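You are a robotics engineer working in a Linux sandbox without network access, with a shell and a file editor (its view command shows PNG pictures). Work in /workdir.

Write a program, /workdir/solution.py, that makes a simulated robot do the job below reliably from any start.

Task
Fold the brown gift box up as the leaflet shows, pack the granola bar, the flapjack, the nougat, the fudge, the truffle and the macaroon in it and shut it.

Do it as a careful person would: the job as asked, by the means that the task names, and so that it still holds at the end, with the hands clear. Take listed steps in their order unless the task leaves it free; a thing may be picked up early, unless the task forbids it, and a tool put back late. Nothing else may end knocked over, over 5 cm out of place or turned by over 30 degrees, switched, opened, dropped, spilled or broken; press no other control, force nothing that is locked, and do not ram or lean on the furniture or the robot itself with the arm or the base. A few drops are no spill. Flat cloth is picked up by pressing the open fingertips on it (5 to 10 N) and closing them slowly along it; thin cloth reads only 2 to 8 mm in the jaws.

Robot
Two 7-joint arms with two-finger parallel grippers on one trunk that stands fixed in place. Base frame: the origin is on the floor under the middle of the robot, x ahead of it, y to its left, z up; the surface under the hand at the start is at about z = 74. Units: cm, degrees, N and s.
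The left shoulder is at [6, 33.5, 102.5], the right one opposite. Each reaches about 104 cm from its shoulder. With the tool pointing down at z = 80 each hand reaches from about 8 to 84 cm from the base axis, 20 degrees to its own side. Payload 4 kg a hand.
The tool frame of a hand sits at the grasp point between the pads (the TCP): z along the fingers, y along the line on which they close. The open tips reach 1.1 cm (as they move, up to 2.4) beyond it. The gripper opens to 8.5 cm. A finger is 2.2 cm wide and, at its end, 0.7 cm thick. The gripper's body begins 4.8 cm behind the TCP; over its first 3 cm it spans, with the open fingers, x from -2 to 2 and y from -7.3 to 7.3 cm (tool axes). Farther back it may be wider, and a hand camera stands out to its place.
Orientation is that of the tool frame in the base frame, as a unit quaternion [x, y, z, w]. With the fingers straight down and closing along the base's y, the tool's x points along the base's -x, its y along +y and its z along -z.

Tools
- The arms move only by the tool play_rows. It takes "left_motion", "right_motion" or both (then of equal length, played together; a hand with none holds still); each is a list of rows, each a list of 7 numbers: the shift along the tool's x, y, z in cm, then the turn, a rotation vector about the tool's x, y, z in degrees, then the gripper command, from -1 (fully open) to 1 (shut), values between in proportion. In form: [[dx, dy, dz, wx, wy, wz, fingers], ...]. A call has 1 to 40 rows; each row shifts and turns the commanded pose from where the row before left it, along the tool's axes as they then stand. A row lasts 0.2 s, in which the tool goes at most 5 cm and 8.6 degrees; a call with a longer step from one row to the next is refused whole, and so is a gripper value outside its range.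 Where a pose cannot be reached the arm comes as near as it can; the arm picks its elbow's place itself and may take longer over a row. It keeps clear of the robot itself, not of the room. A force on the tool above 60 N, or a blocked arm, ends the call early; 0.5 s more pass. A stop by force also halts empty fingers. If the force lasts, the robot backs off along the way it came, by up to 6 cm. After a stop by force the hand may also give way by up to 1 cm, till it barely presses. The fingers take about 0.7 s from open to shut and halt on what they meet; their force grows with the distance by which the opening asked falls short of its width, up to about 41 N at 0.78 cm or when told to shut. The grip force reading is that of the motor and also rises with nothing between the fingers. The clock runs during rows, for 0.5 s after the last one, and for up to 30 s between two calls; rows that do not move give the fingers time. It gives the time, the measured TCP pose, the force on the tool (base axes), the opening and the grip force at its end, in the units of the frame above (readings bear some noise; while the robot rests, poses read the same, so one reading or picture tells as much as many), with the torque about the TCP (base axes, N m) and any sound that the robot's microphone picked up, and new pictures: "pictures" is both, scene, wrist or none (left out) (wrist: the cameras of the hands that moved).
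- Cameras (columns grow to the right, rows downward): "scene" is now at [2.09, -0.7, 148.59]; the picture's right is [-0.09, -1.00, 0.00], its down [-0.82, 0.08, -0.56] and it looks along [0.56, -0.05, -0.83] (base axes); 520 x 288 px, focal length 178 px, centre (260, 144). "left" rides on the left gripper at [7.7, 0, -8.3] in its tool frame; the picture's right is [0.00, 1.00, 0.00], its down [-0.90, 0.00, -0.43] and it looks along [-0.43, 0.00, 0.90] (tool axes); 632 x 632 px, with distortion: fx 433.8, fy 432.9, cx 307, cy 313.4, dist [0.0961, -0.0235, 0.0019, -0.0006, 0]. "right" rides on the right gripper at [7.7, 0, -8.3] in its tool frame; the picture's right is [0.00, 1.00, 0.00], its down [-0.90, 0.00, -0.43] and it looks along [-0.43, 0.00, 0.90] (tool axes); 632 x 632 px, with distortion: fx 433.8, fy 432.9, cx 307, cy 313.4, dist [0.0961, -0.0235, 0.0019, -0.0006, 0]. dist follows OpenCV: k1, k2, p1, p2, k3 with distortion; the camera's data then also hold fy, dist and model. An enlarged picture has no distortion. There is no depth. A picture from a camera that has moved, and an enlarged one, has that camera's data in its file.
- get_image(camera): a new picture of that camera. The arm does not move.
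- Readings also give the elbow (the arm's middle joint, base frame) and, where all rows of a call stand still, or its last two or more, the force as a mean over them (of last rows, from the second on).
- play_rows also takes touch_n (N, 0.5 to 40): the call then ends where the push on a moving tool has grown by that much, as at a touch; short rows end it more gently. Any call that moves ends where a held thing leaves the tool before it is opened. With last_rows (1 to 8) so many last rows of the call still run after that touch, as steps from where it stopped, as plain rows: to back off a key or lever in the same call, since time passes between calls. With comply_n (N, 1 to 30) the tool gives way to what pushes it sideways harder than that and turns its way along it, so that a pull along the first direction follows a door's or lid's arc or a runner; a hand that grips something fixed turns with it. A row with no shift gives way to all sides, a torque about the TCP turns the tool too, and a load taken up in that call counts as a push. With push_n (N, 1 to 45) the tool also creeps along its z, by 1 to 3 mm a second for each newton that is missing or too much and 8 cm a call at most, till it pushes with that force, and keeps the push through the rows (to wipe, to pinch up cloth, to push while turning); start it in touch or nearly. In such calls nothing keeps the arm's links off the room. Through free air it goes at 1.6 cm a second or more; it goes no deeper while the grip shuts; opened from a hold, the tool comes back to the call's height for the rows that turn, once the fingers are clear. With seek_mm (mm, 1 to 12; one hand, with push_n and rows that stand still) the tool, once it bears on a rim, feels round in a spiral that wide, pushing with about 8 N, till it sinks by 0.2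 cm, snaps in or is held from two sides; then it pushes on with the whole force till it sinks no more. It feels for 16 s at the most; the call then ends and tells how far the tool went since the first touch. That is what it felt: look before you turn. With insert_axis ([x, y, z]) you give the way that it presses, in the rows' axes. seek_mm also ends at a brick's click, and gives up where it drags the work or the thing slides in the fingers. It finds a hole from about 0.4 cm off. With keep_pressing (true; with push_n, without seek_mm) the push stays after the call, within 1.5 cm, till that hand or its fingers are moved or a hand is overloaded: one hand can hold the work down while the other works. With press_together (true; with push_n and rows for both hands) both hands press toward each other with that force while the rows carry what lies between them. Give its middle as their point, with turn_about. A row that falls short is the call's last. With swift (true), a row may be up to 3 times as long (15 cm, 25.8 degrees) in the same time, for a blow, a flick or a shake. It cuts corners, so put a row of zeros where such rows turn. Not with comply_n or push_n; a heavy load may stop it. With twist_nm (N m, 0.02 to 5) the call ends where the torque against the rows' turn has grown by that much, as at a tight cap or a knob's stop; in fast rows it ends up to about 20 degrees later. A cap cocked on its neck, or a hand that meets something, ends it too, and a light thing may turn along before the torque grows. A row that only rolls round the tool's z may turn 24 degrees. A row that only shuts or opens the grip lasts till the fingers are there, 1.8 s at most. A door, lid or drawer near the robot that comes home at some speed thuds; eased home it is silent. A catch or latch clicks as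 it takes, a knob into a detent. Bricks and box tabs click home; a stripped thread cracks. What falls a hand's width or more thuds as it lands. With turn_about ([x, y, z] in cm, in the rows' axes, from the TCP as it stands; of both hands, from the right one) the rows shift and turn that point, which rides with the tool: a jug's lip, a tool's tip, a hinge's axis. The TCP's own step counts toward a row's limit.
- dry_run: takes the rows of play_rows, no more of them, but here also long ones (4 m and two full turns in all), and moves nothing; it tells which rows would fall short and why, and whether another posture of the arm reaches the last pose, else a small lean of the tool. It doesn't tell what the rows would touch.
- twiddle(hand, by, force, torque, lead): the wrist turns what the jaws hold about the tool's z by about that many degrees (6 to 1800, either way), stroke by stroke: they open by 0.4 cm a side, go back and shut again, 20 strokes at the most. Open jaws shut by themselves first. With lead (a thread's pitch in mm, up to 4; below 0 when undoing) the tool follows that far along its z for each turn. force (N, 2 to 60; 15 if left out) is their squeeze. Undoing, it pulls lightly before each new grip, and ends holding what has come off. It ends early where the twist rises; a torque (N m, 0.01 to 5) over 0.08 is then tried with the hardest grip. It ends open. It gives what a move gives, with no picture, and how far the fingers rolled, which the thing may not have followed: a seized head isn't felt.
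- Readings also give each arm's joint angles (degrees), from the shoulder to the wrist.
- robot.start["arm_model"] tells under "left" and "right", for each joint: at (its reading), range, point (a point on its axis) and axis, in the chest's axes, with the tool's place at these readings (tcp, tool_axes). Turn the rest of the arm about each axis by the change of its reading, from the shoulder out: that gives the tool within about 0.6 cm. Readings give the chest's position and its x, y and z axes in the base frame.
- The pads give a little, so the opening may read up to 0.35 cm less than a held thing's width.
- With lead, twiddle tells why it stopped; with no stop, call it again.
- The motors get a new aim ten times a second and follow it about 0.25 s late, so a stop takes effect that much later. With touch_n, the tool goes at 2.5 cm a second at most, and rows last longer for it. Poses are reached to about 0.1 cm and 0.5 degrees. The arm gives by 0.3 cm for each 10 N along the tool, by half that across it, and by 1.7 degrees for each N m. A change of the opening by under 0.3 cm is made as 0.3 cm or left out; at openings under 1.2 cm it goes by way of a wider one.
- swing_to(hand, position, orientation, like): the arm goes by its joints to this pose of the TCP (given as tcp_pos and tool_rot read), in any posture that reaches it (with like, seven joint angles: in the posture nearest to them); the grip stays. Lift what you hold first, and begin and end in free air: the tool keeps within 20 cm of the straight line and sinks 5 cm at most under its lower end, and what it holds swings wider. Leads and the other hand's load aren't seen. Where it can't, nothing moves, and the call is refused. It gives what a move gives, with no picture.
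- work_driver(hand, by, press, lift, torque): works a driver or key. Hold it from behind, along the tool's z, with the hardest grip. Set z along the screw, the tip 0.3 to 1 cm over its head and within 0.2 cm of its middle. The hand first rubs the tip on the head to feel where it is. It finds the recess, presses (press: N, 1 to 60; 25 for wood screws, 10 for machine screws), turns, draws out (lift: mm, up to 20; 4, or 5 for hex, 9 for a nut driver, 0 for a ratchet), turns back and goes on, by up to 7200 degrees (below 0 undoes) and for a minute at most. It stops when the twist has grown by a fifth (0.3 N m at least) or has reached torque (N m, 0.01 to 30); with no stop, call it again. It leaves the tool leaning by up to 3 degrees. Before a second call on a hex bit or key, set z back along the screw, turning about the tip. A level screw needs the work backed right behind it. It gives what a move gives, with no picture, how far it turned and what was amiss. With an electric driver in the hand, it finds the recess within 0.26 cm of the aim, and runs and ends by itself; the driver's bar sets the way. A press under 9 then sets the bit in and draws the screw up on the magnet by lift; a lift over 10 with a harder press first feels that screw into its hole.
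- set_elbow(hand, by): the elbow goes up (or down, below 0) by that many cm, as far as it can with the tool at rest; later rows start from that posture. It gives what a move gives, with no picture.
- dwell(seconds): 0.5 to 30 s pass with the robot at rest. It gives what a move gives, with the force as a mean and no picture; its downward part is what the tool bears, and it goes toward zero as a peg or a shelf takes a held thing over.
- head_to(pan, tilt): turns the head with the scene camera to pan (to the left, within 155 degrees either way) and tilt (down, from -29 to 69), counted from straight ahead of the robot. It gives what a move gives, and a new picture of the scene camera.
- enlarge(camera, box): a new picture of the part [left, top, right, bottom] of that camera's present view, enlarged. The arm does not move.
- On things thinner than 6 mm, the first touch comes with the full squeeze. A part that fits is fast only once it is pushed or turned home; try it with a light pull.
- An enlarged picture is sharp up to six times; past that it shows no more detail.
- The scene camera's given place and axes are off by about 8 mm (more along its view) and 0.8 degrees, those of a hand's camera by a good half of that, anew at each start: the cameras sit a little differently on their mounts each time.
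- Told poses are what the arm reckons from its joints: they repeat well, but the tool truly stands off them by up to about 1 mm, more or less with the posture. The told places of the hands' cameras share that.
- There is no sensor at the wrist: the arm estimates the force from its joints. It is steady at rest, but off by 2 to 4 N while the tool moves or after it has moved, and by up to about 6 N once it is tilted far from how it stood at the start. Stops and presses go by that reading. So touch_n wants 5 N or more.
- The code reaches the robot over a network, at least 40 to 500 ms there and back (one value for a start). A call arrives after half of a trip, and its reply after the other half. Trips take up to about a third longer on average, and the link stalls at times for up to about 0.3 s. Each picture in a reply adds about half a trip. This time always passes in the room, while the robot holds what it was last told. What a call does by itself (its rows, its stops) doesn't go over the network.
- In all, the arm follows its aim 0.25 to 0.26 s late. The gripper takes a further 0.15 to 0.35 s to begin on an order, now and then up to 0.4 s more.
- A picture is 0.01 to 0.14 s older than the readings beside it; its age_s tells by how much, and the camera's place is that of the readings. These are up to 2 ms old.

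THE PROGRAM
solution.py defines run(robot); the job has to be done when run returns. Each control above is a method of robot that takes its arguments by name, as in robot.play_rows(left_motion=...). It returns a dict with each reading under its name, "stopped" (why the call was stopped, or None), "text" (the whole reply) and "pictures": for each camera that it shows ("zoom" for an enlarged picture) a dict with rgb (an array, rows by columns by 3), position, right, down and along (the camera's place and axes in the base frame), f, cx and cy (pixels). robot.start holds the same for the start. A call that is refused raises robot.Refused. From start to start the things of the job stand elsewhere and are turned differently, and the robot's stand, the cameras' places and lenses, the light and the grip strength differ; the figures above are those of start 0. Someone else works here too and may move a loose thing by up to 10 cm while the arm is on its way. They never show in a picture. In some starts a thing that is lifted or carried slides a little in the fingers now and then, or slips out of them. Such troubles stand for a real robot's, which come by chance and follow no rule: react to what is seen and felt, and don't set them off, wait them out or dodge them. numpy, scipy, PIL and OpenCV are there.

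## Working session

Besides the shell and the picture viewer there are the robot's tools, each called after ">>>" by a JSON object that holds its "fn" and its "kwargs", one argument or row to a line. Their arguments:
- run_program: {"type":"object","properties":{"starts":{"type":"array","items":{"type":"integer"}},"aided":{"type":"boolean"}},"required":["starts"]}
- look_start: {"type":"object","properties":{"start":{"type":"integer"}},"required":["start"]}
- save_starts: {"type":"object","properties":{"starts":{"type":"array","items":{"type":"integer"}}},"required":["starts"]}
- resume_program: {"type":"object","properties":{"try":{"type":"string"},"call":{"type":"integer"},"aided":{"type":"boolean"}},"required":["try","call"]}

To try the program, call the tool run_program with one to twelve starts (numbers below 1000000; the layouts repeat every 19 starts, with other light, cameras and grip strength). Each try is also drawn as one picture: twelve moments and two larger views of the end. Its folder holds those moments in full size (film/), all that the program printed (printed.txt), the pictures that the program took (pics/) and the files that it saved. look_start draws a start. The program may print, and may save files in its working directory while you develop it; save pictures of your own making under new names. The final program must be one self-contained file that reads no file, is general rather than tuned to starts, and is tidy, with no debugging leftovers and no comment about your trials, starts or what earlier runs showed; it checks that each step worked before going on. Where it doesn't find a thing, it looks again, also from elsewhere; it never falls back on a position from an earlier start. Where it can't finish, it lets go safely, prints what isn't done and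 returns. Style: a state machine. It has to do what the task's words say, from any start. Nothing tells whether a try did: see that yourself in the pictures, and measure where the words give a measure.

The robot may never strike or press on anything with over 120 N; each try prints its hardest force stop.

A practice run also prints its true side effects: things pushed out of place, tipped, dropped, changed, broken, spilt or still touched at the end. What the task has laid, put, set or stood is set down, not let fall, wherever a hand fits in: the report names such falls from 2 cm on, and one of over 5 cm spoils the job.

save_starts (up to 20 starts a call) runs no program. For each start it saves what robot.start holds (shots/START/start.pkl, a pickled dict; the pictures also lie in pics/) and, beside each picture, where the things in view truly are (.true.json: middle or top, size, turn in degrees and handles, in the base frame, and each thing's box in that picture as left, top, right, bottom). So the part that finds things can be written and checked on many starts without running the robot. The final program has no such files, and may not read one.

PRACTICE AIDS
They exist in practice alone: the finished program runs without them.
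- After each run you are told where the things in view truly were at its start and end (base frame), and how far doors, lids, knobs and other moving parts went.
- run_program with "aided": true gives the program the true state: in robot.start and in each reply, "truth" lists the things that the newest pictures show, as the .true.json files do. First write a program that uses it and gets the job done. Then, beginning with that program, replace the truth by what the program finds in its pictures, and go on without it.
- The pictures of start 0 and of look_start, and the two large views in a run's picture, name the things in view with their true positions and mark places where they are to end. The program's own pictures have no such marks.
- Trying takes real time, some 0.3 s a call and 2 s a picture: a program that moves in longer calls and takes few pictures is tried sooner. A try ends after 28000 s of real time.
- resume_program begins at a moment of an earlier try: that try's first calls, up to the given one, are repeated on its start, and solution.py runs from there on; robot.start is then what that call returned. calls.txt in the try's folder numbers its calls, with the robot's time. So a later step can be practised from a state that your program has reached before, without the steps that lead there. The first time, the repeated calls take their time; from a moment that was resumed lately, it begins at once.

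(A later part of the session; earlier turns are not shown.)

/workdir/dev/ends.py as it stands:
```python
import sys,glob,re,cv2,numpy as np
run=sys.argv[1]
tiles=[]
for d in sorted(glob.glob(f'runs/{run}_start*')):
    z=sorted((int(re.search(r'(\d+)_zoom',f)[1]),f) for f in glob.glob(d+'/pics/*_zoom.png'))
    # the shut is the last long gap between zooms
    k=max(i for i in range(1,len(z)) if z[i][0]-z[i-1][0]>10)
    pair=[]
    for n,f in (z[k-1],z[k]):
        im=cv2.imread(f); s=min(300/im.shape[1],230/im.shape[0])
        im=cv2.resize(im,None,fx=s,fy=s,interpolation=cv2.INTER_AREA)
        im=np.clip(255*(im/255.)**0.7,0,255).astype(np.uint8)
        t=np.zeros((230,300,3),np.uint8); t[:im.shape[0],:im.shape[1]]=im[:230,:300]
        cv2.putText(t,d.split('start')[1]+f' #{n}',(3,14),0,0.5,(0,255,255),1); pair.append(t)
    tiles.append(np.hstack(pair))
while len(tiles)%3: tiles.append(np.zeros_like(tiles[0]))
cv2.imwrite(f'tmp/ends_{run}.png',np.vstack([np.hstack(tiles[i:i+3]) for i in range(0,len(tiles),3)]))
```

>>> {"fn": "run_program", "kwargs": {
  "starts": [152,153,154,155,156,157,158],
  "aided": false
}}

```text
start 152: the program ran to its end; ended at 881 s after 457 calls; force stops 0; side effects: none; picture: runs/085_start152/film.png
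truly, at the start (base frame, cm): brown gift box middle [45.6, -4.4, 74.1], turned 13.0 degrees; granola bar middle [62.2, 20.0, 74.8], turned -64.0 degrees; brown gift box inside top [45.5, -4.2, 74.3], turned 13.0 degrees; flapjack middle [66.6, 5.4, 74.9], turned 64.0 degrees; nougat middle [67.0, -13.9, 75.0], turned -178.0 degrees; fudge middle [70.9, -20.9, 75.0], turned -83.0 degrees; truffle middle [69.5, -6.0, 75.1], turned 135.0 degrees; macaroon middle [63.3, -19.9, 75.1], turned -180.0 degrees; brown gift box right back ear middle [54.0, 8.3, 74.1], turned to 0.0 degrees (shut 90.0, open 0.0); brown gift box right lid wing middle [50.7, 18.3, 74.1], turned to 0.0 degrees (shut 90.0, open 0.0); brown gift box back wall middle [43.2, 5.9, 74.1], turned to -0.0 degrees (shut 90.0, open 0.0); brown gift box lid middle [41.0, 15.7, 74.1], turned to 0.0 degrees (shut 90.0, open 0.0); brown gift box right side middle [56.4, -1.9, 74.1], turned to 0.0 degrees (shut 90.0, open 0.0); brown gift box lid flap middle [38.8, 25.1, 74.1], turned to 0.0 degrees (shut 90.0, open 0.0); brown gift box left front ear middle [37.2, -17.3, 74.1], turned to -0.0 degrees (shut 90.0, open 0.0); brown gift box inner wall middle [49.2, -20.0, 74.1], turned to 0.0 degrees (shut 90.0, open 0.0)
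truly, at the end (base frame, cm): brown gift box middle [44.4, -8.7, 74.1], turned 4.0 degrees; granola bar middle [41.0, -9.2, 75.1], turned -85.0 degrees; brown gift box inside top [44.4, -8.6, 74.3], turned 4.0 degrees; flapjack middle [46.9, -4.4, 75.2], turned 5.0 degrees; nougat middle [49.0, -8.4, 75.3], turned 95.0 degrees; brown gift box wall top middle [45.0, -16.6, 79.0], turned to 80.8 degrees (shut 90.0, open 0.0); brown gift box front wall middle [45.1, -16.9, 76.6], turned to 89.5 degrees (shut 90.0, open 0.0); brown gift box inner wall middle [45.0, -16.2, 76.7], turned to 98.2 degrees (shut 90.0, open 0.0); brown gift box lid flap middle [45.0, -15.8, 76.9], turned to 89.4 degrees (shut 90.0, open 0.0); brown gift box right front ear middle [50.8, -16.1, 76.6], turned to 89.6 degrees (shut 90.0, open 0.0); brown gift box lid middle [44.4, -8.2, 78.9], turned to 90.7 degrees (shut 90.0, open 0.0); brown gift box left lid wing middle [36.4, -9.1, 77.1], turned to 95.3 degrees (shut 90.0, open 0.0); brown gift box left side middle [35.8, -9.4, 76.6], turned to 89.2 degrees (shut 90.0, open 0.0); brown gift box right side middle [53.1, -8.1, 76.6], turned to 89.2 degrees (shut 90.0, open 0.0); brown gift box back wall middle [43.8, -0.6, 76.6], turned to 89.5 degrees (shut 90.0, open 0.0); brown gift box left back ear middle [37.9, -1.4, 76.6], turned to 89.5 degrees (shut 90.0, open 0.0)
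truly, parts that move: brown gift box right back ear turns from 90 (shut) to 0 (open) degrees: 0 at the start, -27.5 to 148.3 on the way, 89.5 at the end; brown gift box right lid wing turns from 90 (shut) to 0 (open) degrees: 0 at the start, 0 to 158.5 on the way, 93.5 at the end; brown gift box back wall turns from 90 (shut) to 0 (open) degrees: -0 at the start, -0 to 90.5 on the way, 89.5 at the end; brown gift box lid turns from 90 (shut) to 0 (open) degrees: 0 at the start, -1.1 to 90.7 on the way, 90.7 at the end; brown gift box right side turns from 90 (shut) to 0 (open) degrees: 0 at the start, 0 to 146 on the way, 89.2 at the end; brown gift box lid flap turns from 90 (shut) to 0 (open) degrees: 0 at the start, 0 to 115.9 on the way, 89.4 at the end; brown gift box left front ear turns from 90 (shut) to 0 (open) degrees: -0 at the start, -53 to 155.2 on the way, 89.6 at the end; brown gift box inner wall turns from 90 (shut) to 0 (open) degrees: 0 at the start, 0 to 123.1 on the way, 98.2 at the end
The box is folded, packed and shut.

start 153: the program ran to its end; ended at 853 s after 440 calls; force stops 0; side effects: none; picture: runs/085_start153/film.png
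truly, at the start (base frame, cm): brown gift box middle [38.4, 9.8, 74.1], turned -11.0 degrees; granola bar middle [65.6, 0.0, 74.8], turned 79.0 degrees; brown gift box inside top [38.5, 10.0, 74.3], turned -11.0 degrees; flapjack middle [62.7, 6.9, 74.9], turned 118.0 degrees; nougat middle [51.4, -21.5, 75.0], turned 146.0 degrees; fudge middle [63.6, 13.9, 75.0], turned 74.0 degrees; truffle middle [66.8, -17.5, 75.1], turned 87.0 degrees; macaroon middle [57.3, -1.1, 75.1], turned 61.0 degrees; brown gift box right lid wing middle [52.3, 28.4, 74.1], turned to 0.0 degrees (shut 90.0, open 0.0); brown gift box right back ear middle [51.3, 18.0, 74.1], turned to 0.0 degrees (shut 90.0, open 0.0); brown gift box right front ear middle [47.2, -2.9, 74.1], turned to -0.0 degrees (shut 90.0, open 0.0); brown gift box lid middle [42.3, 30.0, 74.1], turned to 0.0 degrees (shut 90.0, open 0.0); brown gift box back wall middle [40.4, 20.2, 74.1], turned to -0.0 degrees (shut 90.0, open 0.0); brown gift box inner wall middle [35.4, -5.9, 74.1], turned to 0.0 degrees (shut 90.0, open 0.0); brown gift box right side middle [49.3, 7.7, 74.1], turned to 0.0 degrees (shut 90.0, open 0.0); brown gift box lid flap middle [44.2, 39.5, 74.1], turned to 0.0 degrees (shut 90.0, open 0.0)
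truly, at the end (base frame, cm): brown gift box middle [38.9, -6.3, 74.1], turned -1.0 degrees; granola bar middle [35.3, -6.5, 75.1], turned 89.0 degrees; brown gift box inside top [38.9, -6.2, 74.3], turned -1.0 degrees; flapjack middle [41.7, -2.1, 75.2], turned 179.0 degrees; nougat middle [42.5, -6.6, 75.3], turned 89.0 degrees; fudge middle [35.7, -2.0, 75.3], turned -1.0 degrees; brown gift box wall top middle [38.7, -14.2, 79.0], turned to 81.1 degrees (shut 90.0, open 0.0); brown gift box right front ear middle [44.5, -14.3, 76.6], turned to 89.6 degrees (shut 90.0, open 0.0); brown gift box front wall middle [38.7, -14.5, 76.6], turned to 89.5 degrees (shut 90.0, open 0.0); brown gift box inner wall middle [38.7, -13.8, 76.7], turned to 97.9 degrees (shut 90.0, open 0.0); brown gift box lid flap middle [38.7, -13.4, 76.7], turned to 87.2 degrees (shut 90.0, open 0.0); brown gift box lid middle [38.9, -5.7, 78.8], turned to 92.7 degrees (shut 90.0, open 0.0); brown gift box right lid wing middle [47.0, -6.2, 76.9], turned to 93.1 degrees (shut 90.0, open 0.0); brown gift box right side middle [47.6, -6.5, 76.6], turned to 89.3 degrees (shut 90.0, open 0.0); brown gift box left lid wing middle [30.8, -5.8, 76.9], turned to 93.7 degrees (shut 90.0, open 0.0); brown gift box left side middle [30.2, -6.1, 76.6], turned to 89.3 degrees (shut 90.0, open 0.0)
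truly, parts that move: brown gift box right lid wing turns from 90 (shut) to 0 (open) degrees: 0 at the start, 0 to 157.8 on the way, 93.1 at the end; brown gift box right back ear turns from 90 (shut) to 0 (open) degrees: 0 at the start, -29.7 to 149.4 on the way, 89.5 at the end; brown gift box right front ear turns from 90 (shut) to 0 (open) degrees: -0 at the start, -29.7 to 150 on the way, 89.6 at the end; brown gift box lid turns from 90 (shut) to 0 (open) degrees: 0 at the start, -1.3 to 92.7 on the way, 92.7 at the end; brown gift box back wall turns from 90 (shut) to 0 (open) degrees: -0 at the start, -0 to 90.5 on the way, 88.4 at the end; brown gift box inner wall turns from 90 (shut) to 0 (open) degrees: 0 at the start, 0 to 121.4 on the way, 97.9 at the end; brown gift box right side turns from 90 (shut) to 0 (open) degrees: 0 at the start, 0 to 147.2 on the way, 89.3 at the end; brown gift box lid flap turns from 90 (shut) to 0 (open) degrees: 0 at the start, 0 to 116.4 on the way, 87.2 at the end
The box is folded, packed and shut.

start 154: the program ran to its end; ended at 869 s after 489 calls; force stops 0; side effects: none; picture: runs/085_start154/film.png
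truly, at the start (base frame, cm): brown gift box middle [35.4, -0.5, 74.1], turned 10.0 degrees; granola bar middle [57.8, 30.8, 74.8], turned 80.0 degrees; brown gift box inside top [35.4, -0.3, 74.3], turned 10.0 degrees; flapjack middle [59.4, 8.2, 74.9], turned 75.0 degrees; nougat middle [67.3, 10.6, 75.0], turned -22.0 degrees; fudge middle [53.7, 15.1, 75.0], turned -148.0 degrees; truffle middle [60.4, -20.3, 75.1], turned 72.0 degrees; macaroon middle [62.7, -7.5, 75.1], turned 87.0 degrees; brown gift box inner wall middle [38.3, -16.3, 74.1], turned to 0.0 degrees (shut 90.0, open 0.0); brown gift box wall top middle [37.8, -13.6, 74.1], turned to -0.0 degrees (shut 90.0, open 0.0); brown gift box front wall middle [37.3, -10.9, 74.1], turned to -0.0 degrees (shut 90.0, open 0.0); brown gift box right front ear middle [48.2, -9.1, 74.1], turned to -0.0 degrees (shut 90.0, open 0.0); brown gift box right lid wing middle [41.7, 21.9, 74.1], turned to 0.0 degrees (shut 90.0, open 0.0); brown gift box right side middle [46.3, 1.4, 74.1], turned to 0.0 degrees (shut 90.0, open 0.0); brown gift box left front ear middle [26.5, -13.0, 74.1], turned to -0.0 degrees (shut 90.0, open 0.0); brown gift box right back ear middle [44.5, 11.8, 74.1], turned to 0.0 degrees (shut 90.0, open 0.0)
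truly, at the end (base frame, cm): brown gift box middle [37.9, -14.1, 74.1], turned -1.0 degrees; granola bar middle [34.5, -14.1, 75.1], turned 89.0 degrees; brown gift box inside top [37.9, -13.9, 74.3], turned -1.0 degrees; flapjack middle [41.0, -10.0, 75.2], turned -1.0 degrees; nougat middle [41.5, -14.4, 75.3], turned -91.0 degrees; fudge middle [35.0, -9.5, 75.3], turned 179.0 degrees; brown gift box wall top middle [37.7, -21.9, 79.0], turned to 82.7 degrees (shut 90.0, open 0.0); brown gift box right front ear middle [43.5, -22.0, 76.6], turned to 89.6 degrees (shut 90.0, open 0.0); brown gift box front wall middle [37.7, -22.3, 76.6], turned to 89.4 degrees (shut 90.0, open 0.0); brown gift box inner wall middle [37.7, -21.5, 76.7], turned to 96.4 degrees (shut 90.0, open 0.0); brown gift box lid flap middle [37.7, -21.1, 76.8], turned to 87.2 degrees (shut 90.0, open 0.0); brown gift box lid middle [37.9, -13.4, 78.8], turned to 92.7 degrees (shut 90.0, open 0.0); brown gift box right lid wing middle [46.0, -13.9, 77.0], turned to 93.3 degrees (shut 90.0, open 0.0); brown gift box right side middle [46.6, -14.3, 76.6], turned to 89.3 degrees (shut 90.0, open 0.0); brown gift box left lid wing middle [29.8, -13.5, 77.0], turned to 92.1 degrees (shut 90.0, open 0.0); brown gift box left side middle [29.2, -13.9, 76.6], turned to 89.3 degrees (shut 90.0, open 0.0)
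truly, parts that move: brown gift box inner wall turns from 90 (shut) to 0 (open) degrees: 0 at the start, 0 to 122.2 on the way, 96.4 at the end; brown gift box wall top turns from 90 (shut) to 0 (open) degrees: -0 at the start, -0 to 82.8 on the way, 82.7 at the end; brown gift box front wall turns from 90 (shut) to 0 (open) degrees: -0 at the start, -0 to 91.2 on the way, 89.4 at the end; brown gift box right front ear turns from 90 (shut) to 0 (open) degrees: -0 at the start, -38.6 to 149.5 on the way, 89.6 at the end; brown gift box right lid wing turns from 90 (shut) to 0 (open) degrees: 0 at the start, 0 to 158.3 on the way, 93.3 at the end; brown gift box right side turns from 90 (shut) to 0 (open) degrees: 0 at the start, 0 to 149.3 on the way, 89.3 at the end; brown gift box left front ear turns from 90 (shut) to 0 (open) degrees: -0 at the start, -55.8 to 155.1 on the way, 89.6 at the end; brown gift box right back ear turns from 90 (shut) to 0 (open) degrees: 0 at the start, -38.5 to 150 on the way, 89.4 at the end
granola bar: it slipped out of the fingers
nougat: it has been moved
nougat: it slipped out of the fingers
The box is folded, packed and shut.

start 155: the program ran to its end; ended at 835 s after 435 calls; force stops 0; side effects: none; picture: runs/085_start155/film.png
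truly, at the start (base frame, cm): brown gift box middle [40.7, 1.5, 74.1], turned 12.0 degrees; granola bar middle [67.7, 3.6, 74.8], turned -18.0 degrees; brown gift box inside top [40.6, 1.7, 74.3], turned 12.0 degrees; flapjack middle [60.5, -2.0, 74.9], turned 47.0 degrees; nougat middle [56.0, 21.2, 75.0], turned 107.0 degrees; fudge middle [59.7, 11.0, 75.0], turned -165.0 degrees; truffle middle [61.0, -9.6, 75.1], turned -59.0 degrees; macaroon middle [64.1, -16.8, 75.1], turned 28.0 degrees; brown gift box back wall middle [38.4, 11.9, 74.1], turned to -0.0 degrees (shut 90.0, open 0.0); brown gift box right back ear middle [49.2, 14.2, 74.1], turned to 0.0 degrees (shut 90.0, open 0.0); brown gift box right lid wing middle [46.0, 24.1, 74.1], turned to 0.0 degrees (shut 90.0, open 0.0); brown gift box lid middle [36.2, 21.7, 74.1], turned to 0.0 degrees (shut 90.0, open 0.0); brown gift box inner wall middle [44.1, -14.1, 74.1], turned to 0.0 degrees (shut 90.0, open 0.0); brown gift box wall top middle [43.5, -11.5, 74.1], turned to -0.0 degrees (shut 90.0, open 0.0); brown gift box right side middle [51.5, 3.9, 74.1], turned to 0.0 degrees (shut 90.0, open 0.0); brown gift box front wall middle [42.9, -8.8, 74.1], turned to -0.0 degrees (shut 90.0, open 0.0)
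truly, at the end (base frame, cm): brown gift box middle [39.4, -5.8, 74.1], turned -1.0 degrees; granola bar middle [35.9, -5.8, 75.1], turned -92.0 degrees; brown gift box inside top [39.4, -5.6, 74.3], turned -1.0 degrees; flapjack middle [42.4, -1.5, 75.2], turned -1.0 degrees; nougat middle [43.1, -6.0, 75.3], turned 88.0 degrees; fudge middle [36.5, -1.2, 75.3], turned 89.0 degrees; brown gift box wall top middle [39.2, -13.6, 79.0], turned to 82.0 degrees (shut 90.0, open 0.0); brown gift box right front ear middle [45.0, -13.7, 76.6], turned to 89.6 degrees (shut 90.0, open 0.0); brown gift box front wall middle [39.2, -13.9, 76.6], turned to 89.5 degrees (shut 90.0, open 0.0); brown gift box inner wall middle [39.2, -13.2, 76.7], turned to 97.1 degrees (shut 90.0, open 0.0); brown gift box lid flap middle [39.2, -12.8, 76.7], turned to 86.8 degrees (shut 90.0, open 0.0); brown gift box lid middle [39.4, -5.1, 78.8], turned to 93.0 degrees (shut 90.0, open 0.0); brown gift box right lid wing middle [47.5, -5.6, 77.0], turned to 92.1 degrees (shut 90.0, open 0.0); brown gift box right side middle [48.1, -6.0, 76.6], turned to 89.3 degrees (shut 90.0, open 0.0); brown gift box left lid wing middle [31.3, -5.2, 77.0], turned to 92.8 degrees (shut 90.0, open 0.0); brown gift box left side middle [30.7, -5.6, 76.6], turned to 89.3 degrees (shut 90.0, open 0.0)
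truly, parts that move: brown gift box back wall turns from 90 (shut) to 0 (open) degrees: -0 at the start, -0 to 90.5 on the way, 88 at the end; brown gift box right back ear turns from 90 (shut) to 0 (open) degrees: 0 at the start, -30.2 to 149.1 on the way, 89.4 at the end; brown gift box right lid wing turns from 90 (shut) to 0 (open) degrees: 0 at the start, 0 to 156.5 on the way, 92.1 at the end; brown gift box lid turns from 90 (shut) to 0 (open) degrees: 0 at the start, -1.8 to 93 on the way, 93 at the end; brown gift box inner wall turns from 90 (shut) to 0 (open) degrees: 0 at the start, 0 to 122.5 on the way, 97.1 at the end; brown gift box wall top turns from 90 (shut) to 0 (open) degrees: -0 at the start, -0 to 82.1 on the way, 82 at the end; brown gift box right side turns from 90 (shut) to 0 (open) degrees: 0 at the start, 0 to 147.3 on the way, 89.3 at the end; brown gift box front wall turns from 90 (shut) to 0 (open) degrees: -0 at the start, -0 to 91.4 on the way, 89.5 at the end
The box is folded, packed and shut.

start 156: the program ran to its end; ended at 888 s after 432 calls; force stops 0; side effects: none; picture: runs/085_start156/film.png
truly, at the start (base frame, cm): brown gift box middle [47.1, -8.3, 74.1], turned 157.0 degrees; granola bar middle [58.8, 11.8, 74.8], turned -86.0 degrees; brown gift box inside top [47.1, -8.4, 74.3], turned 157.0 degrees; flapjack middle [73.7, 13.1, 74.9], turned -173.0 degrees; nougat middle [75.3, 19.7, 75.0], turned -87.0 degrees; fudge middle [77.3, -14.9, 75.0], turned 88.0 degrees; truffle middle [69.5, -22.2, 75.1], turned 122.0 degrees; macaroon middle [74.5, -6.3, 75.1], turned -172.0 degrees; brown gift box left lid wing middle [48.2, -31.5, 74.1], turned to 0.0 degrees (shut 90.0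, open 0.0); brown gift box left back ear middle [53.2, -22.3, 74.1], turned to 0.0 degrees (shut 90.0, open 0.0); brown gift box lid middle [39.0, -27.3, 74.1], turned to -0.0 degrees (shut 90.0, open 0.0); brown gift box inner wall middle [53.4, 6.4, 74.1], turned to -0.0 degrees (shut 90.0, open 0.0); brown gift box left side middle [57.3, -12.6, 74.1], turned to -0.0 degrees (shut 90.0, open 0.0); brown gift box back wall middle [43.0, -18.0, 74.1], turned to -0.0 degrees (shut 90.0, open 0.0); brown gift box wall top middle [52.4, 4.0, 74.1], turned to -0.0 degrees (shut 90.0, open 0.0); brown gift box right front ear middle [41.2, 5.9, 74.1], turned to -0.0 degrees (shut 90.0, open 0.0)
truly, at the end (base frame, cm): brown gift box middle [49.8, 3.4, 74.1], turned 178.0 degrees; granola bar middle [46.3, 3.5, 75.1], turned -92.0 degrees; brown gift box inside top [49.7, 3.2, 74.3], turned 178.0 degrees; flapjack middle [52.4, -0.9, 75.2], turned 178.0 degrees; nougat middle [53.2, 3.4, 75.3], turned -92.0 degrees; fudge middle [46.5, -0.9, 75.3], turned 177.0 degrees; truffle middle [47.0, 7.6, 75.4], turned -150.0 degrees; macaroon middle [52.9, 7.6, 75.4], turned -143.0 degrees; brown gift box wall top middle [50.1, 11.2, 79.0], turned to 79.9 degrees (shut 90.0, open 0.0); brown gift box back wall middle [49.4, -4.8, 76.6], turned to 88.4 degrees (shut 90.0, open 0.0); brown gift box front wall middle [50.1, 11.6, 76.6], turned to 89.5 degrees (shut 90.0, open 0.0); brown gift box right back ear middle [43.4, -4.2, 76.6], turned to 89.5 degrees (shut 90.0, open 0.0); brown gift box inner wall middle [50.1, 10.9, 76.7], turned to 99.1 degrees (shut 90.0, open 0.0); brown gift box lid flap middle [50.1, 10.4, 76.7], turned to 87.2 degrees (shut 90.0, open 0.0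); brown gift box left back ear middle [55.4, -4.7, 76.6], turned to 89.5 degrees (shut 90.0, open 0.0); brown gift box lid middle [49.7, 2.8, 78.8], turned to 92.7 degrees (shut 90.0, open 0.0)
truly, parts that move: brown gift box left lid wing turns from 90 (shut) to 0 (open) degrees: 0 at the start, 0 to 159.7 on the way, 94.2 at the end; brown gift box left back ear turns from 90 (shut) to 0 (open) degrees: 0 at the start, -26.6 to 148 on the way, 89.5 at the end; brown gift box lid turns from 90 (shut) to 0 (open) degrees: -0 at the start, -0.8 to 92.7 on the way, 92.7 at the end; brown gift box inner wall turns from 90 (shut) to 0 (open) degrees: -0 at the start, -0 to 122.9 on the way, 99.1 at the end; brown gift box left side turns from 90 (shut) to 0 (open) degrees: -0 at the start, -0 to 145.7 on the way, 89.3 at the end; brown gift box back wall turns from 90 (shut) to 0 (open) degrees: -0 at the start, -0 to 90.5 on the way, 88.4 at the end; brown gift box wall top turns from 90 (shut) to 0 (open) degrees: -0 at the start, -0 to 80.3 on the way, 79.9 at the end; brown gift box right front ear turns from 90 (shut) to 0 (open) degrees: -0 at the start, -49.8 to 155.7 on the way, 89.6 at the end
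flapjack: it has been moved
The box is folded, packed and shut.

start 157: the program ran to its end; ended at 804 s after 464 calls; force stops 0; side effects: none; picture: runs/085_start157/film.png
truly, at the start (base frame, cm): brown gift box middle [39.6, -11.4, 74.1], turned -20.0 degrees; granola bar middle [63.2, 28.0, 74.8], turned -150.0 degrees; brown gift box inside top [39.7, -11.3, 74.3], turned -20.0 degrees; flapjack middle [60.2, 13.6, 74.9], turned 131.0 degrees; nougat middle [68.1, 19.3, 75.0], turned -165.0 degrees; fudge middle [67.0, 2.4, 75.0], turned 140.0 degrees; truffle middle [54.7, -22.8, 75.1], turned 6.0 degrees; macaroon middle [60.7, -11.3, 75.1], turned 177.0 degrees; brown gift box right side middle [50.0, -15.2, 74.1], turned to 0.0 degrees (shut 90.0, open 0.0); brown gift box right front ear middle [46.4, -25.3, 74.1], turned to -0.0 degrees (shut 90.0, open 0.0); brown gift box front wall middle [36.1, -21.4, 74.1], turned to -0.0 degrees (shut 90.0, open 0.0); brown gift box right back ear middle [53.5, -5.2, 74.1], turned to 0.0 degrees (shut 90.0, open 0.0); brown gift box wall top middle [35.2, -24.0, 74.1], turned to -0.0 degrees (shut 90.0, open 0.0); brown gift box lid flap middle [49.7, 17.0, 74.1], turned to 0.0 degrees (shut 90.0, open 0.0); brown gift box inner wall middle [34.3, -26.5, 74.1], turned to 0.0 degrees (shut 90.0, open 0.0); brown gift box back wall middle [43.2, -1.5, 74.1], turned to -0.0 degrees (shut 90.0, open 0.0)
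truly, at the end (base frame, cm): brown gift box middle [39.0, -6.5, 74.1], turned -1.0 degrees; granola bar middle [35.6, -6.9, 75.1], turned -91.0 degrees; brown gift box inside top [39.0, -6.3, 74.3], turned -1.0 degrees; flapjack middle [39.7, -1.4, 75.2], turned -2.0 degrees; nougat middle [42.7, -6.9, 75.3], turned -91.0 degrees; fudge middle [35.5, -2.2, 75.3], turned 179.0 degrees; brown gift box wall top middle [38.9, -14.3, 79.0], turned to 81.5 degrees (shut 90.0, open 0.0); brown gift box right front ear middle [44.6, -14.4, 76.6], turned to 89.6 degrees (shut 90.0, open 0.0); brown gift box front wall middle [38.9, -14.7, 76.6], turned to 89.5 degrees (shut 90.0, open 0.0); brown gift box inner wall middle [38.9, -14.0, 76.7], turned to 97.5 degrees (shut 90.0, open 0.0); brown gift box lid flap middle [38.9, -13.5, 76.8], turned to 86.8 degrees (shut 90.0, open 0.0); brown gift box lid middle [39.0, -5.8, 78.9], turned to 93.0 degrees (shut 90.0, open 0.0); brown gift box right lid wing middle [47.2, -6.3, 77.0], turned to 91.7 degrees (shut 90.0, open 0.0); brown gift box right side middle [47.7, -6.7, 76.6], turned to 89.3 degrees (shut 90.0, open 0.0); brown gift box left lid wing middle [30.9, -5.9, 77.0], turned to 92.6 degrees (shut 90.0, open 0.0); brown gift box left side middle [30.3, -6.3, 76.6], turned to 89.3 degrees (shut 90.0, open 0.0)
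truly, parts that move: brown gift box right side turns from 90 (shut) to 0 (open) degrees: 0 at the start, 0 to 147 on the way, 89.3 at the end; brown gift box right front ear turns from 90 (shut) to 0 (open) degrees: -0 at the start, -29 to 148.7 on the way, 89.6 at the end; brown gift box front wall turns from 90 (shut) to 0 (open) degrees: -0 at the start, -0 to 91.5 on the way, 89.5 at the end; brown gift box right back ear turns from 90 (shut) to 0 (open) degrees: 0 at the start, -29 to 149.5 on the way, 89.4 at the end; brown gift box wall top turns from 90 (shut) to 0 (open) degrees: -0 at the start, -0 to 81.6 on the way, 81.5 at the end; brown gift box lid flap turns from 90 (shut) to 0 (open) degrees: 0 at the start, 0 to 116.4 on the way, 86.8 at the end; brown gift box inner wall turns from 90 (shut) to 0 (open) degrees: 0 at the start, 0 to 122 on the way, 97.5 at the end; brown gift box back wall turns from 90 (shut) to 0 (open) degrees: -0 at the start, -0 to 90.5 on the way, 87.7 at the end
flapjack: it slipped out of the fingers
The box is folded, packed and shut.

start 158: the program ran to its end; ended at 919 s after 443 calls; force stops 0; side effects: none; picture: runs/085_start158/film.png
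truly, at the start (base frame, cm): brown gift box middle [47.1, -5.9, 74.1], turned 164.0 degrees; granola bar middle [68.5, -3.0, 74.8], turned -62.0 degrees; brown gift box inside top [47.0, -6.1, 74.3], turned 164.0 degrees; flapjack middle [62.6, 14.0, 74.9], turned 39.0 degrees; nougat middle [62.9, -19.8, 75.0], turned 129.0 degrees; fudge middle [71.3, -19.9, 75.0], turned -169.0 degrees; truffle middle [69.4, -33.7, 75.1], turned -162.0 degrees; macaroon middle [65.2, -27.1, 75.1], turned -9.0 degrees; brown gift box left lid wing middle [51.1, -28.8, 74.1], turned to 0.0 degrees (shut 90.0, open 0.0); brown gift box lid middle [41.5, -25.8, 74.1], turned to 0.0 degrees (shut 90.0, open 0.0); brown gift box lid flap middle [39.0, -35.1, 74.1], turned to 0.0 degrees (shut 90.0, open 0.0); brown gift box left back ear middle [54.9, -19.0, 74.1], turned to 0.0 degrees (shut 90.0, open 0.0); brown gift box back wall middle [44.2, -16.1, 74.1], turned to -0.0 degrees (shut 90.0, open 0.0); brown gift box right front ear middle [39.3, 7.4, 74.1], turned to -0.0 degrees (shut 90.0, open 0.0); brown gift box wall top middle [50.6, 6.9, 74.1], turned to -0.0 degrees (shut 90.0, open 0.0); brown gift box inner wall middle [51.4, 9.5, 74.1], turned to 0.0 degrees (shut 90.0, open 0.0)
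truly, at the end (base frame, cm): brown gift box middle [43.2, 5.8, 74.1], turned -180.0 degrees; granola bar middle [39.7, 6.0, 75.1], turned -90.0 degrees; brown gift box inside top [43.2, 5.7, 74.3], turned -180.0 degrees; flapjack middle [46.1, 1.7, 75.2], turned 0.0 degrees; nougat middle [46.9, 6.0, 75.3], turned 90.0 degrees; fudge middle [40.4, 1.3, 75.3], turned -90.0 degrees; truffle middle [40.2, 9.9, 75.4], turned -66.0 degrees; macaroon middle [46.1, 9.8, 75.4], turned 49.0 degrees; brown gift box wall top middle [43.1, 13.7, 79.0], turned to 82.8 degrees (shut 90.0, open 0.0); brown gift box front wall middle [43.1, 14.0, 76.6], turned to 89.4 degrees (shut 90.0, open 0.0); brown gift box inner wall middle [43.1, 13.3, 76.7], turned to 96.3 degrees (shut 90.0, open 0.0); brown gift box lid flap middle [43.1, 12.9, 76.6], turned to 88.0 degrees (shut 90.0, open 0.0); brown gift box back wall middle [43.2, -2.3, 76.6], turned to 89.2 degrees (shut 90.0, open 0.0); brown gift box left back ear middle [49.2, -2.0, 76.6], turned to 89.5 degrees (shut 90.0, open 0.0); brown gift box right back ear middle [37.2, -2.0, 76.6], turned to 89.5 degrees (shut 90.0, open 0.0); brown gift box lid middle [43.2, 5.3, 78.8], turned to 92.1 degrees (shut 90.0, open 0.0)
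truly, parts that move: brown gift box left lid wing turns from 90 (shut) to 0 (open) degrees: 0 at the start, 0 to 157.2 on the way, 92.8 at the end; brown gift box lid turns from 90 (shut) to 0 (open) degrees: 0 at the start, -1 to 92.1 on the way, 92.1 at the end; brown gift box lid flap turns from 90 (shut) to 0 (open) degrees: 0 at the start, 0 to 116.8 on the way, 88 at the end; brown gift box left back ear turns from 90 (shut) to 0 (open) degrees: 0 at the start, -27.9 to 150.4 on the way, 89.5 at the end; brown gift box back wall turns from 90 (shut) to 0 (open) degrees: -0 at the start, -0 to 90.5 on the way, 89.2 at the end; brown gift box right front ear turns from 90 (shut) to 0 (open) degrees: -0 at the start, -41.5 to 152.7 on the way, 89.6 at the end; brown gift box wall top turns from 90 (shut) to 0 (open) degrees: -0 at the start, -0 to 82.8 on the way, 82.8 at the end; brown gift box inner wall turns from 90 (shut) to 0 (open) degrees: 0 at the start, 0 to 110.5 on the way, 96.3 at the end
truffle: it has been moved
The box is folded, packed and shut.
```

```bash
cd /workdir; R=$(ls runs | tail -1 | cut -c1-3); echo $R; python dev/ends.py $R; for d in runs/${R}_*; do echo "$d: $(cat $d/printed.txt | tr '\n' '|')"; done
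```

```text
085
runs/085_start152: The box is folded, packed and shut.|
runs/085_start153: The box is folded, packed and shut.|
runs/085_start154: granola bar: it slipped out of the fingers|nougat: it has been moved|nougat: it slipped out of the fingers|The box is folded, packed and shut.|
runs/085_start155: The box is folded, packed and shut.|
runs/085_start156: flapjack: it has been moved|The box is folded, packed and shut.|
runs/085_start157: flapjack: it slipped out of the fingers|The box is folded, packed and shut.|
runs/085_start158: truffle: it has been moved|The box is folded, packed and shut.|
```

```bash
cd /workdir; cmp solution.py tmp/solution_084.py && echo same; for s in 142 154 157; do d=$(ls -d runs/08[45]_start$s); echo $s $(grep -c . $d/calls.txt) "pick-up looks:" $(grep -A1 dwell $d/calls.txt | grep -c get_image); done; echo 155 $(grep -A1 dwell runs/085_start155/calls.txt | grep -c get_image)
```

```text
same
142 437 pick-up looks: 13
154 489 pick-up looks: 15
157 464 pick-up looks: 13
155 12
```

View /workdir/tmp/ends_085.png

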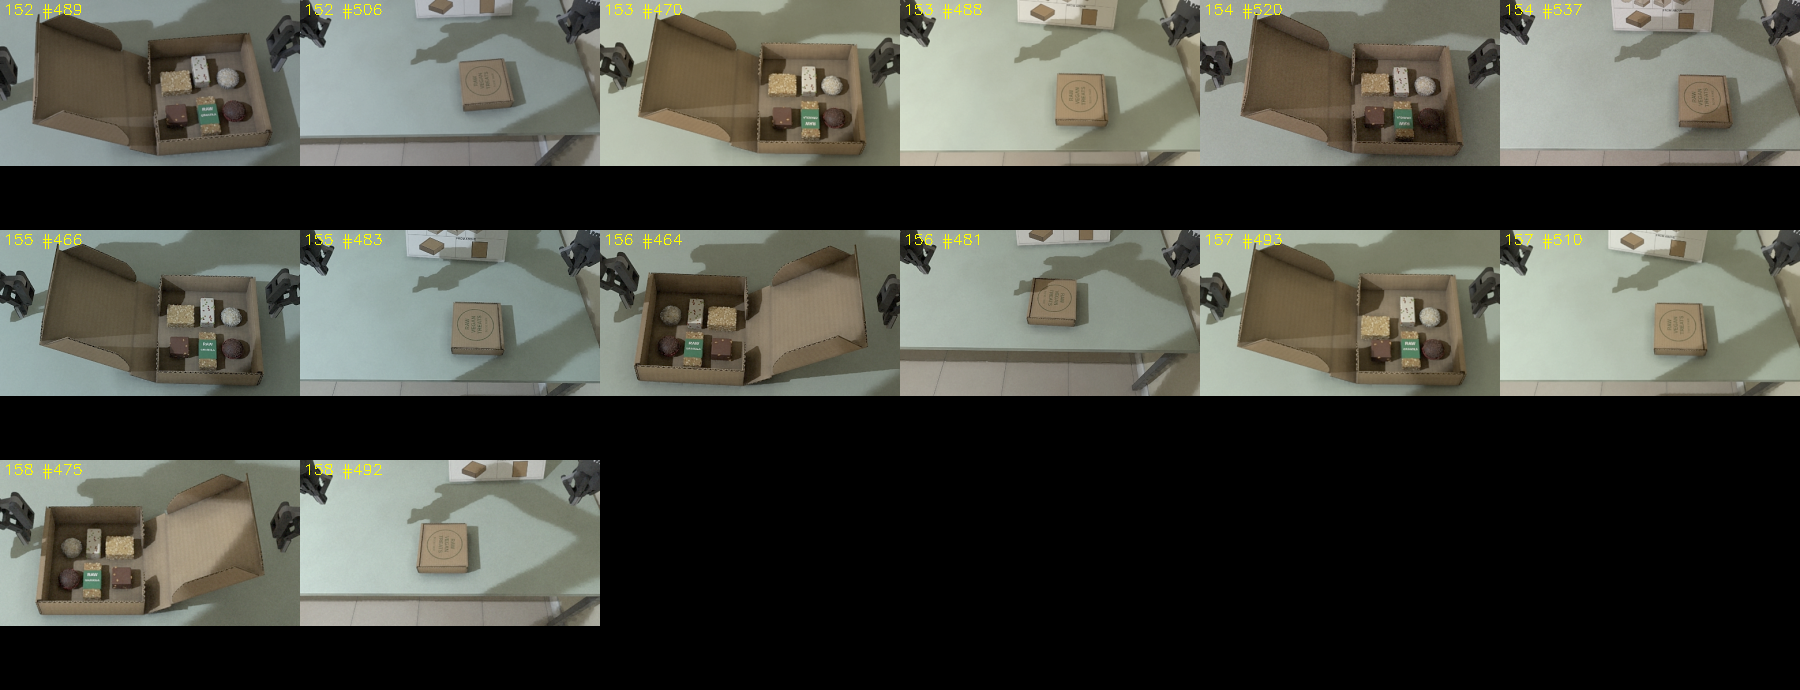

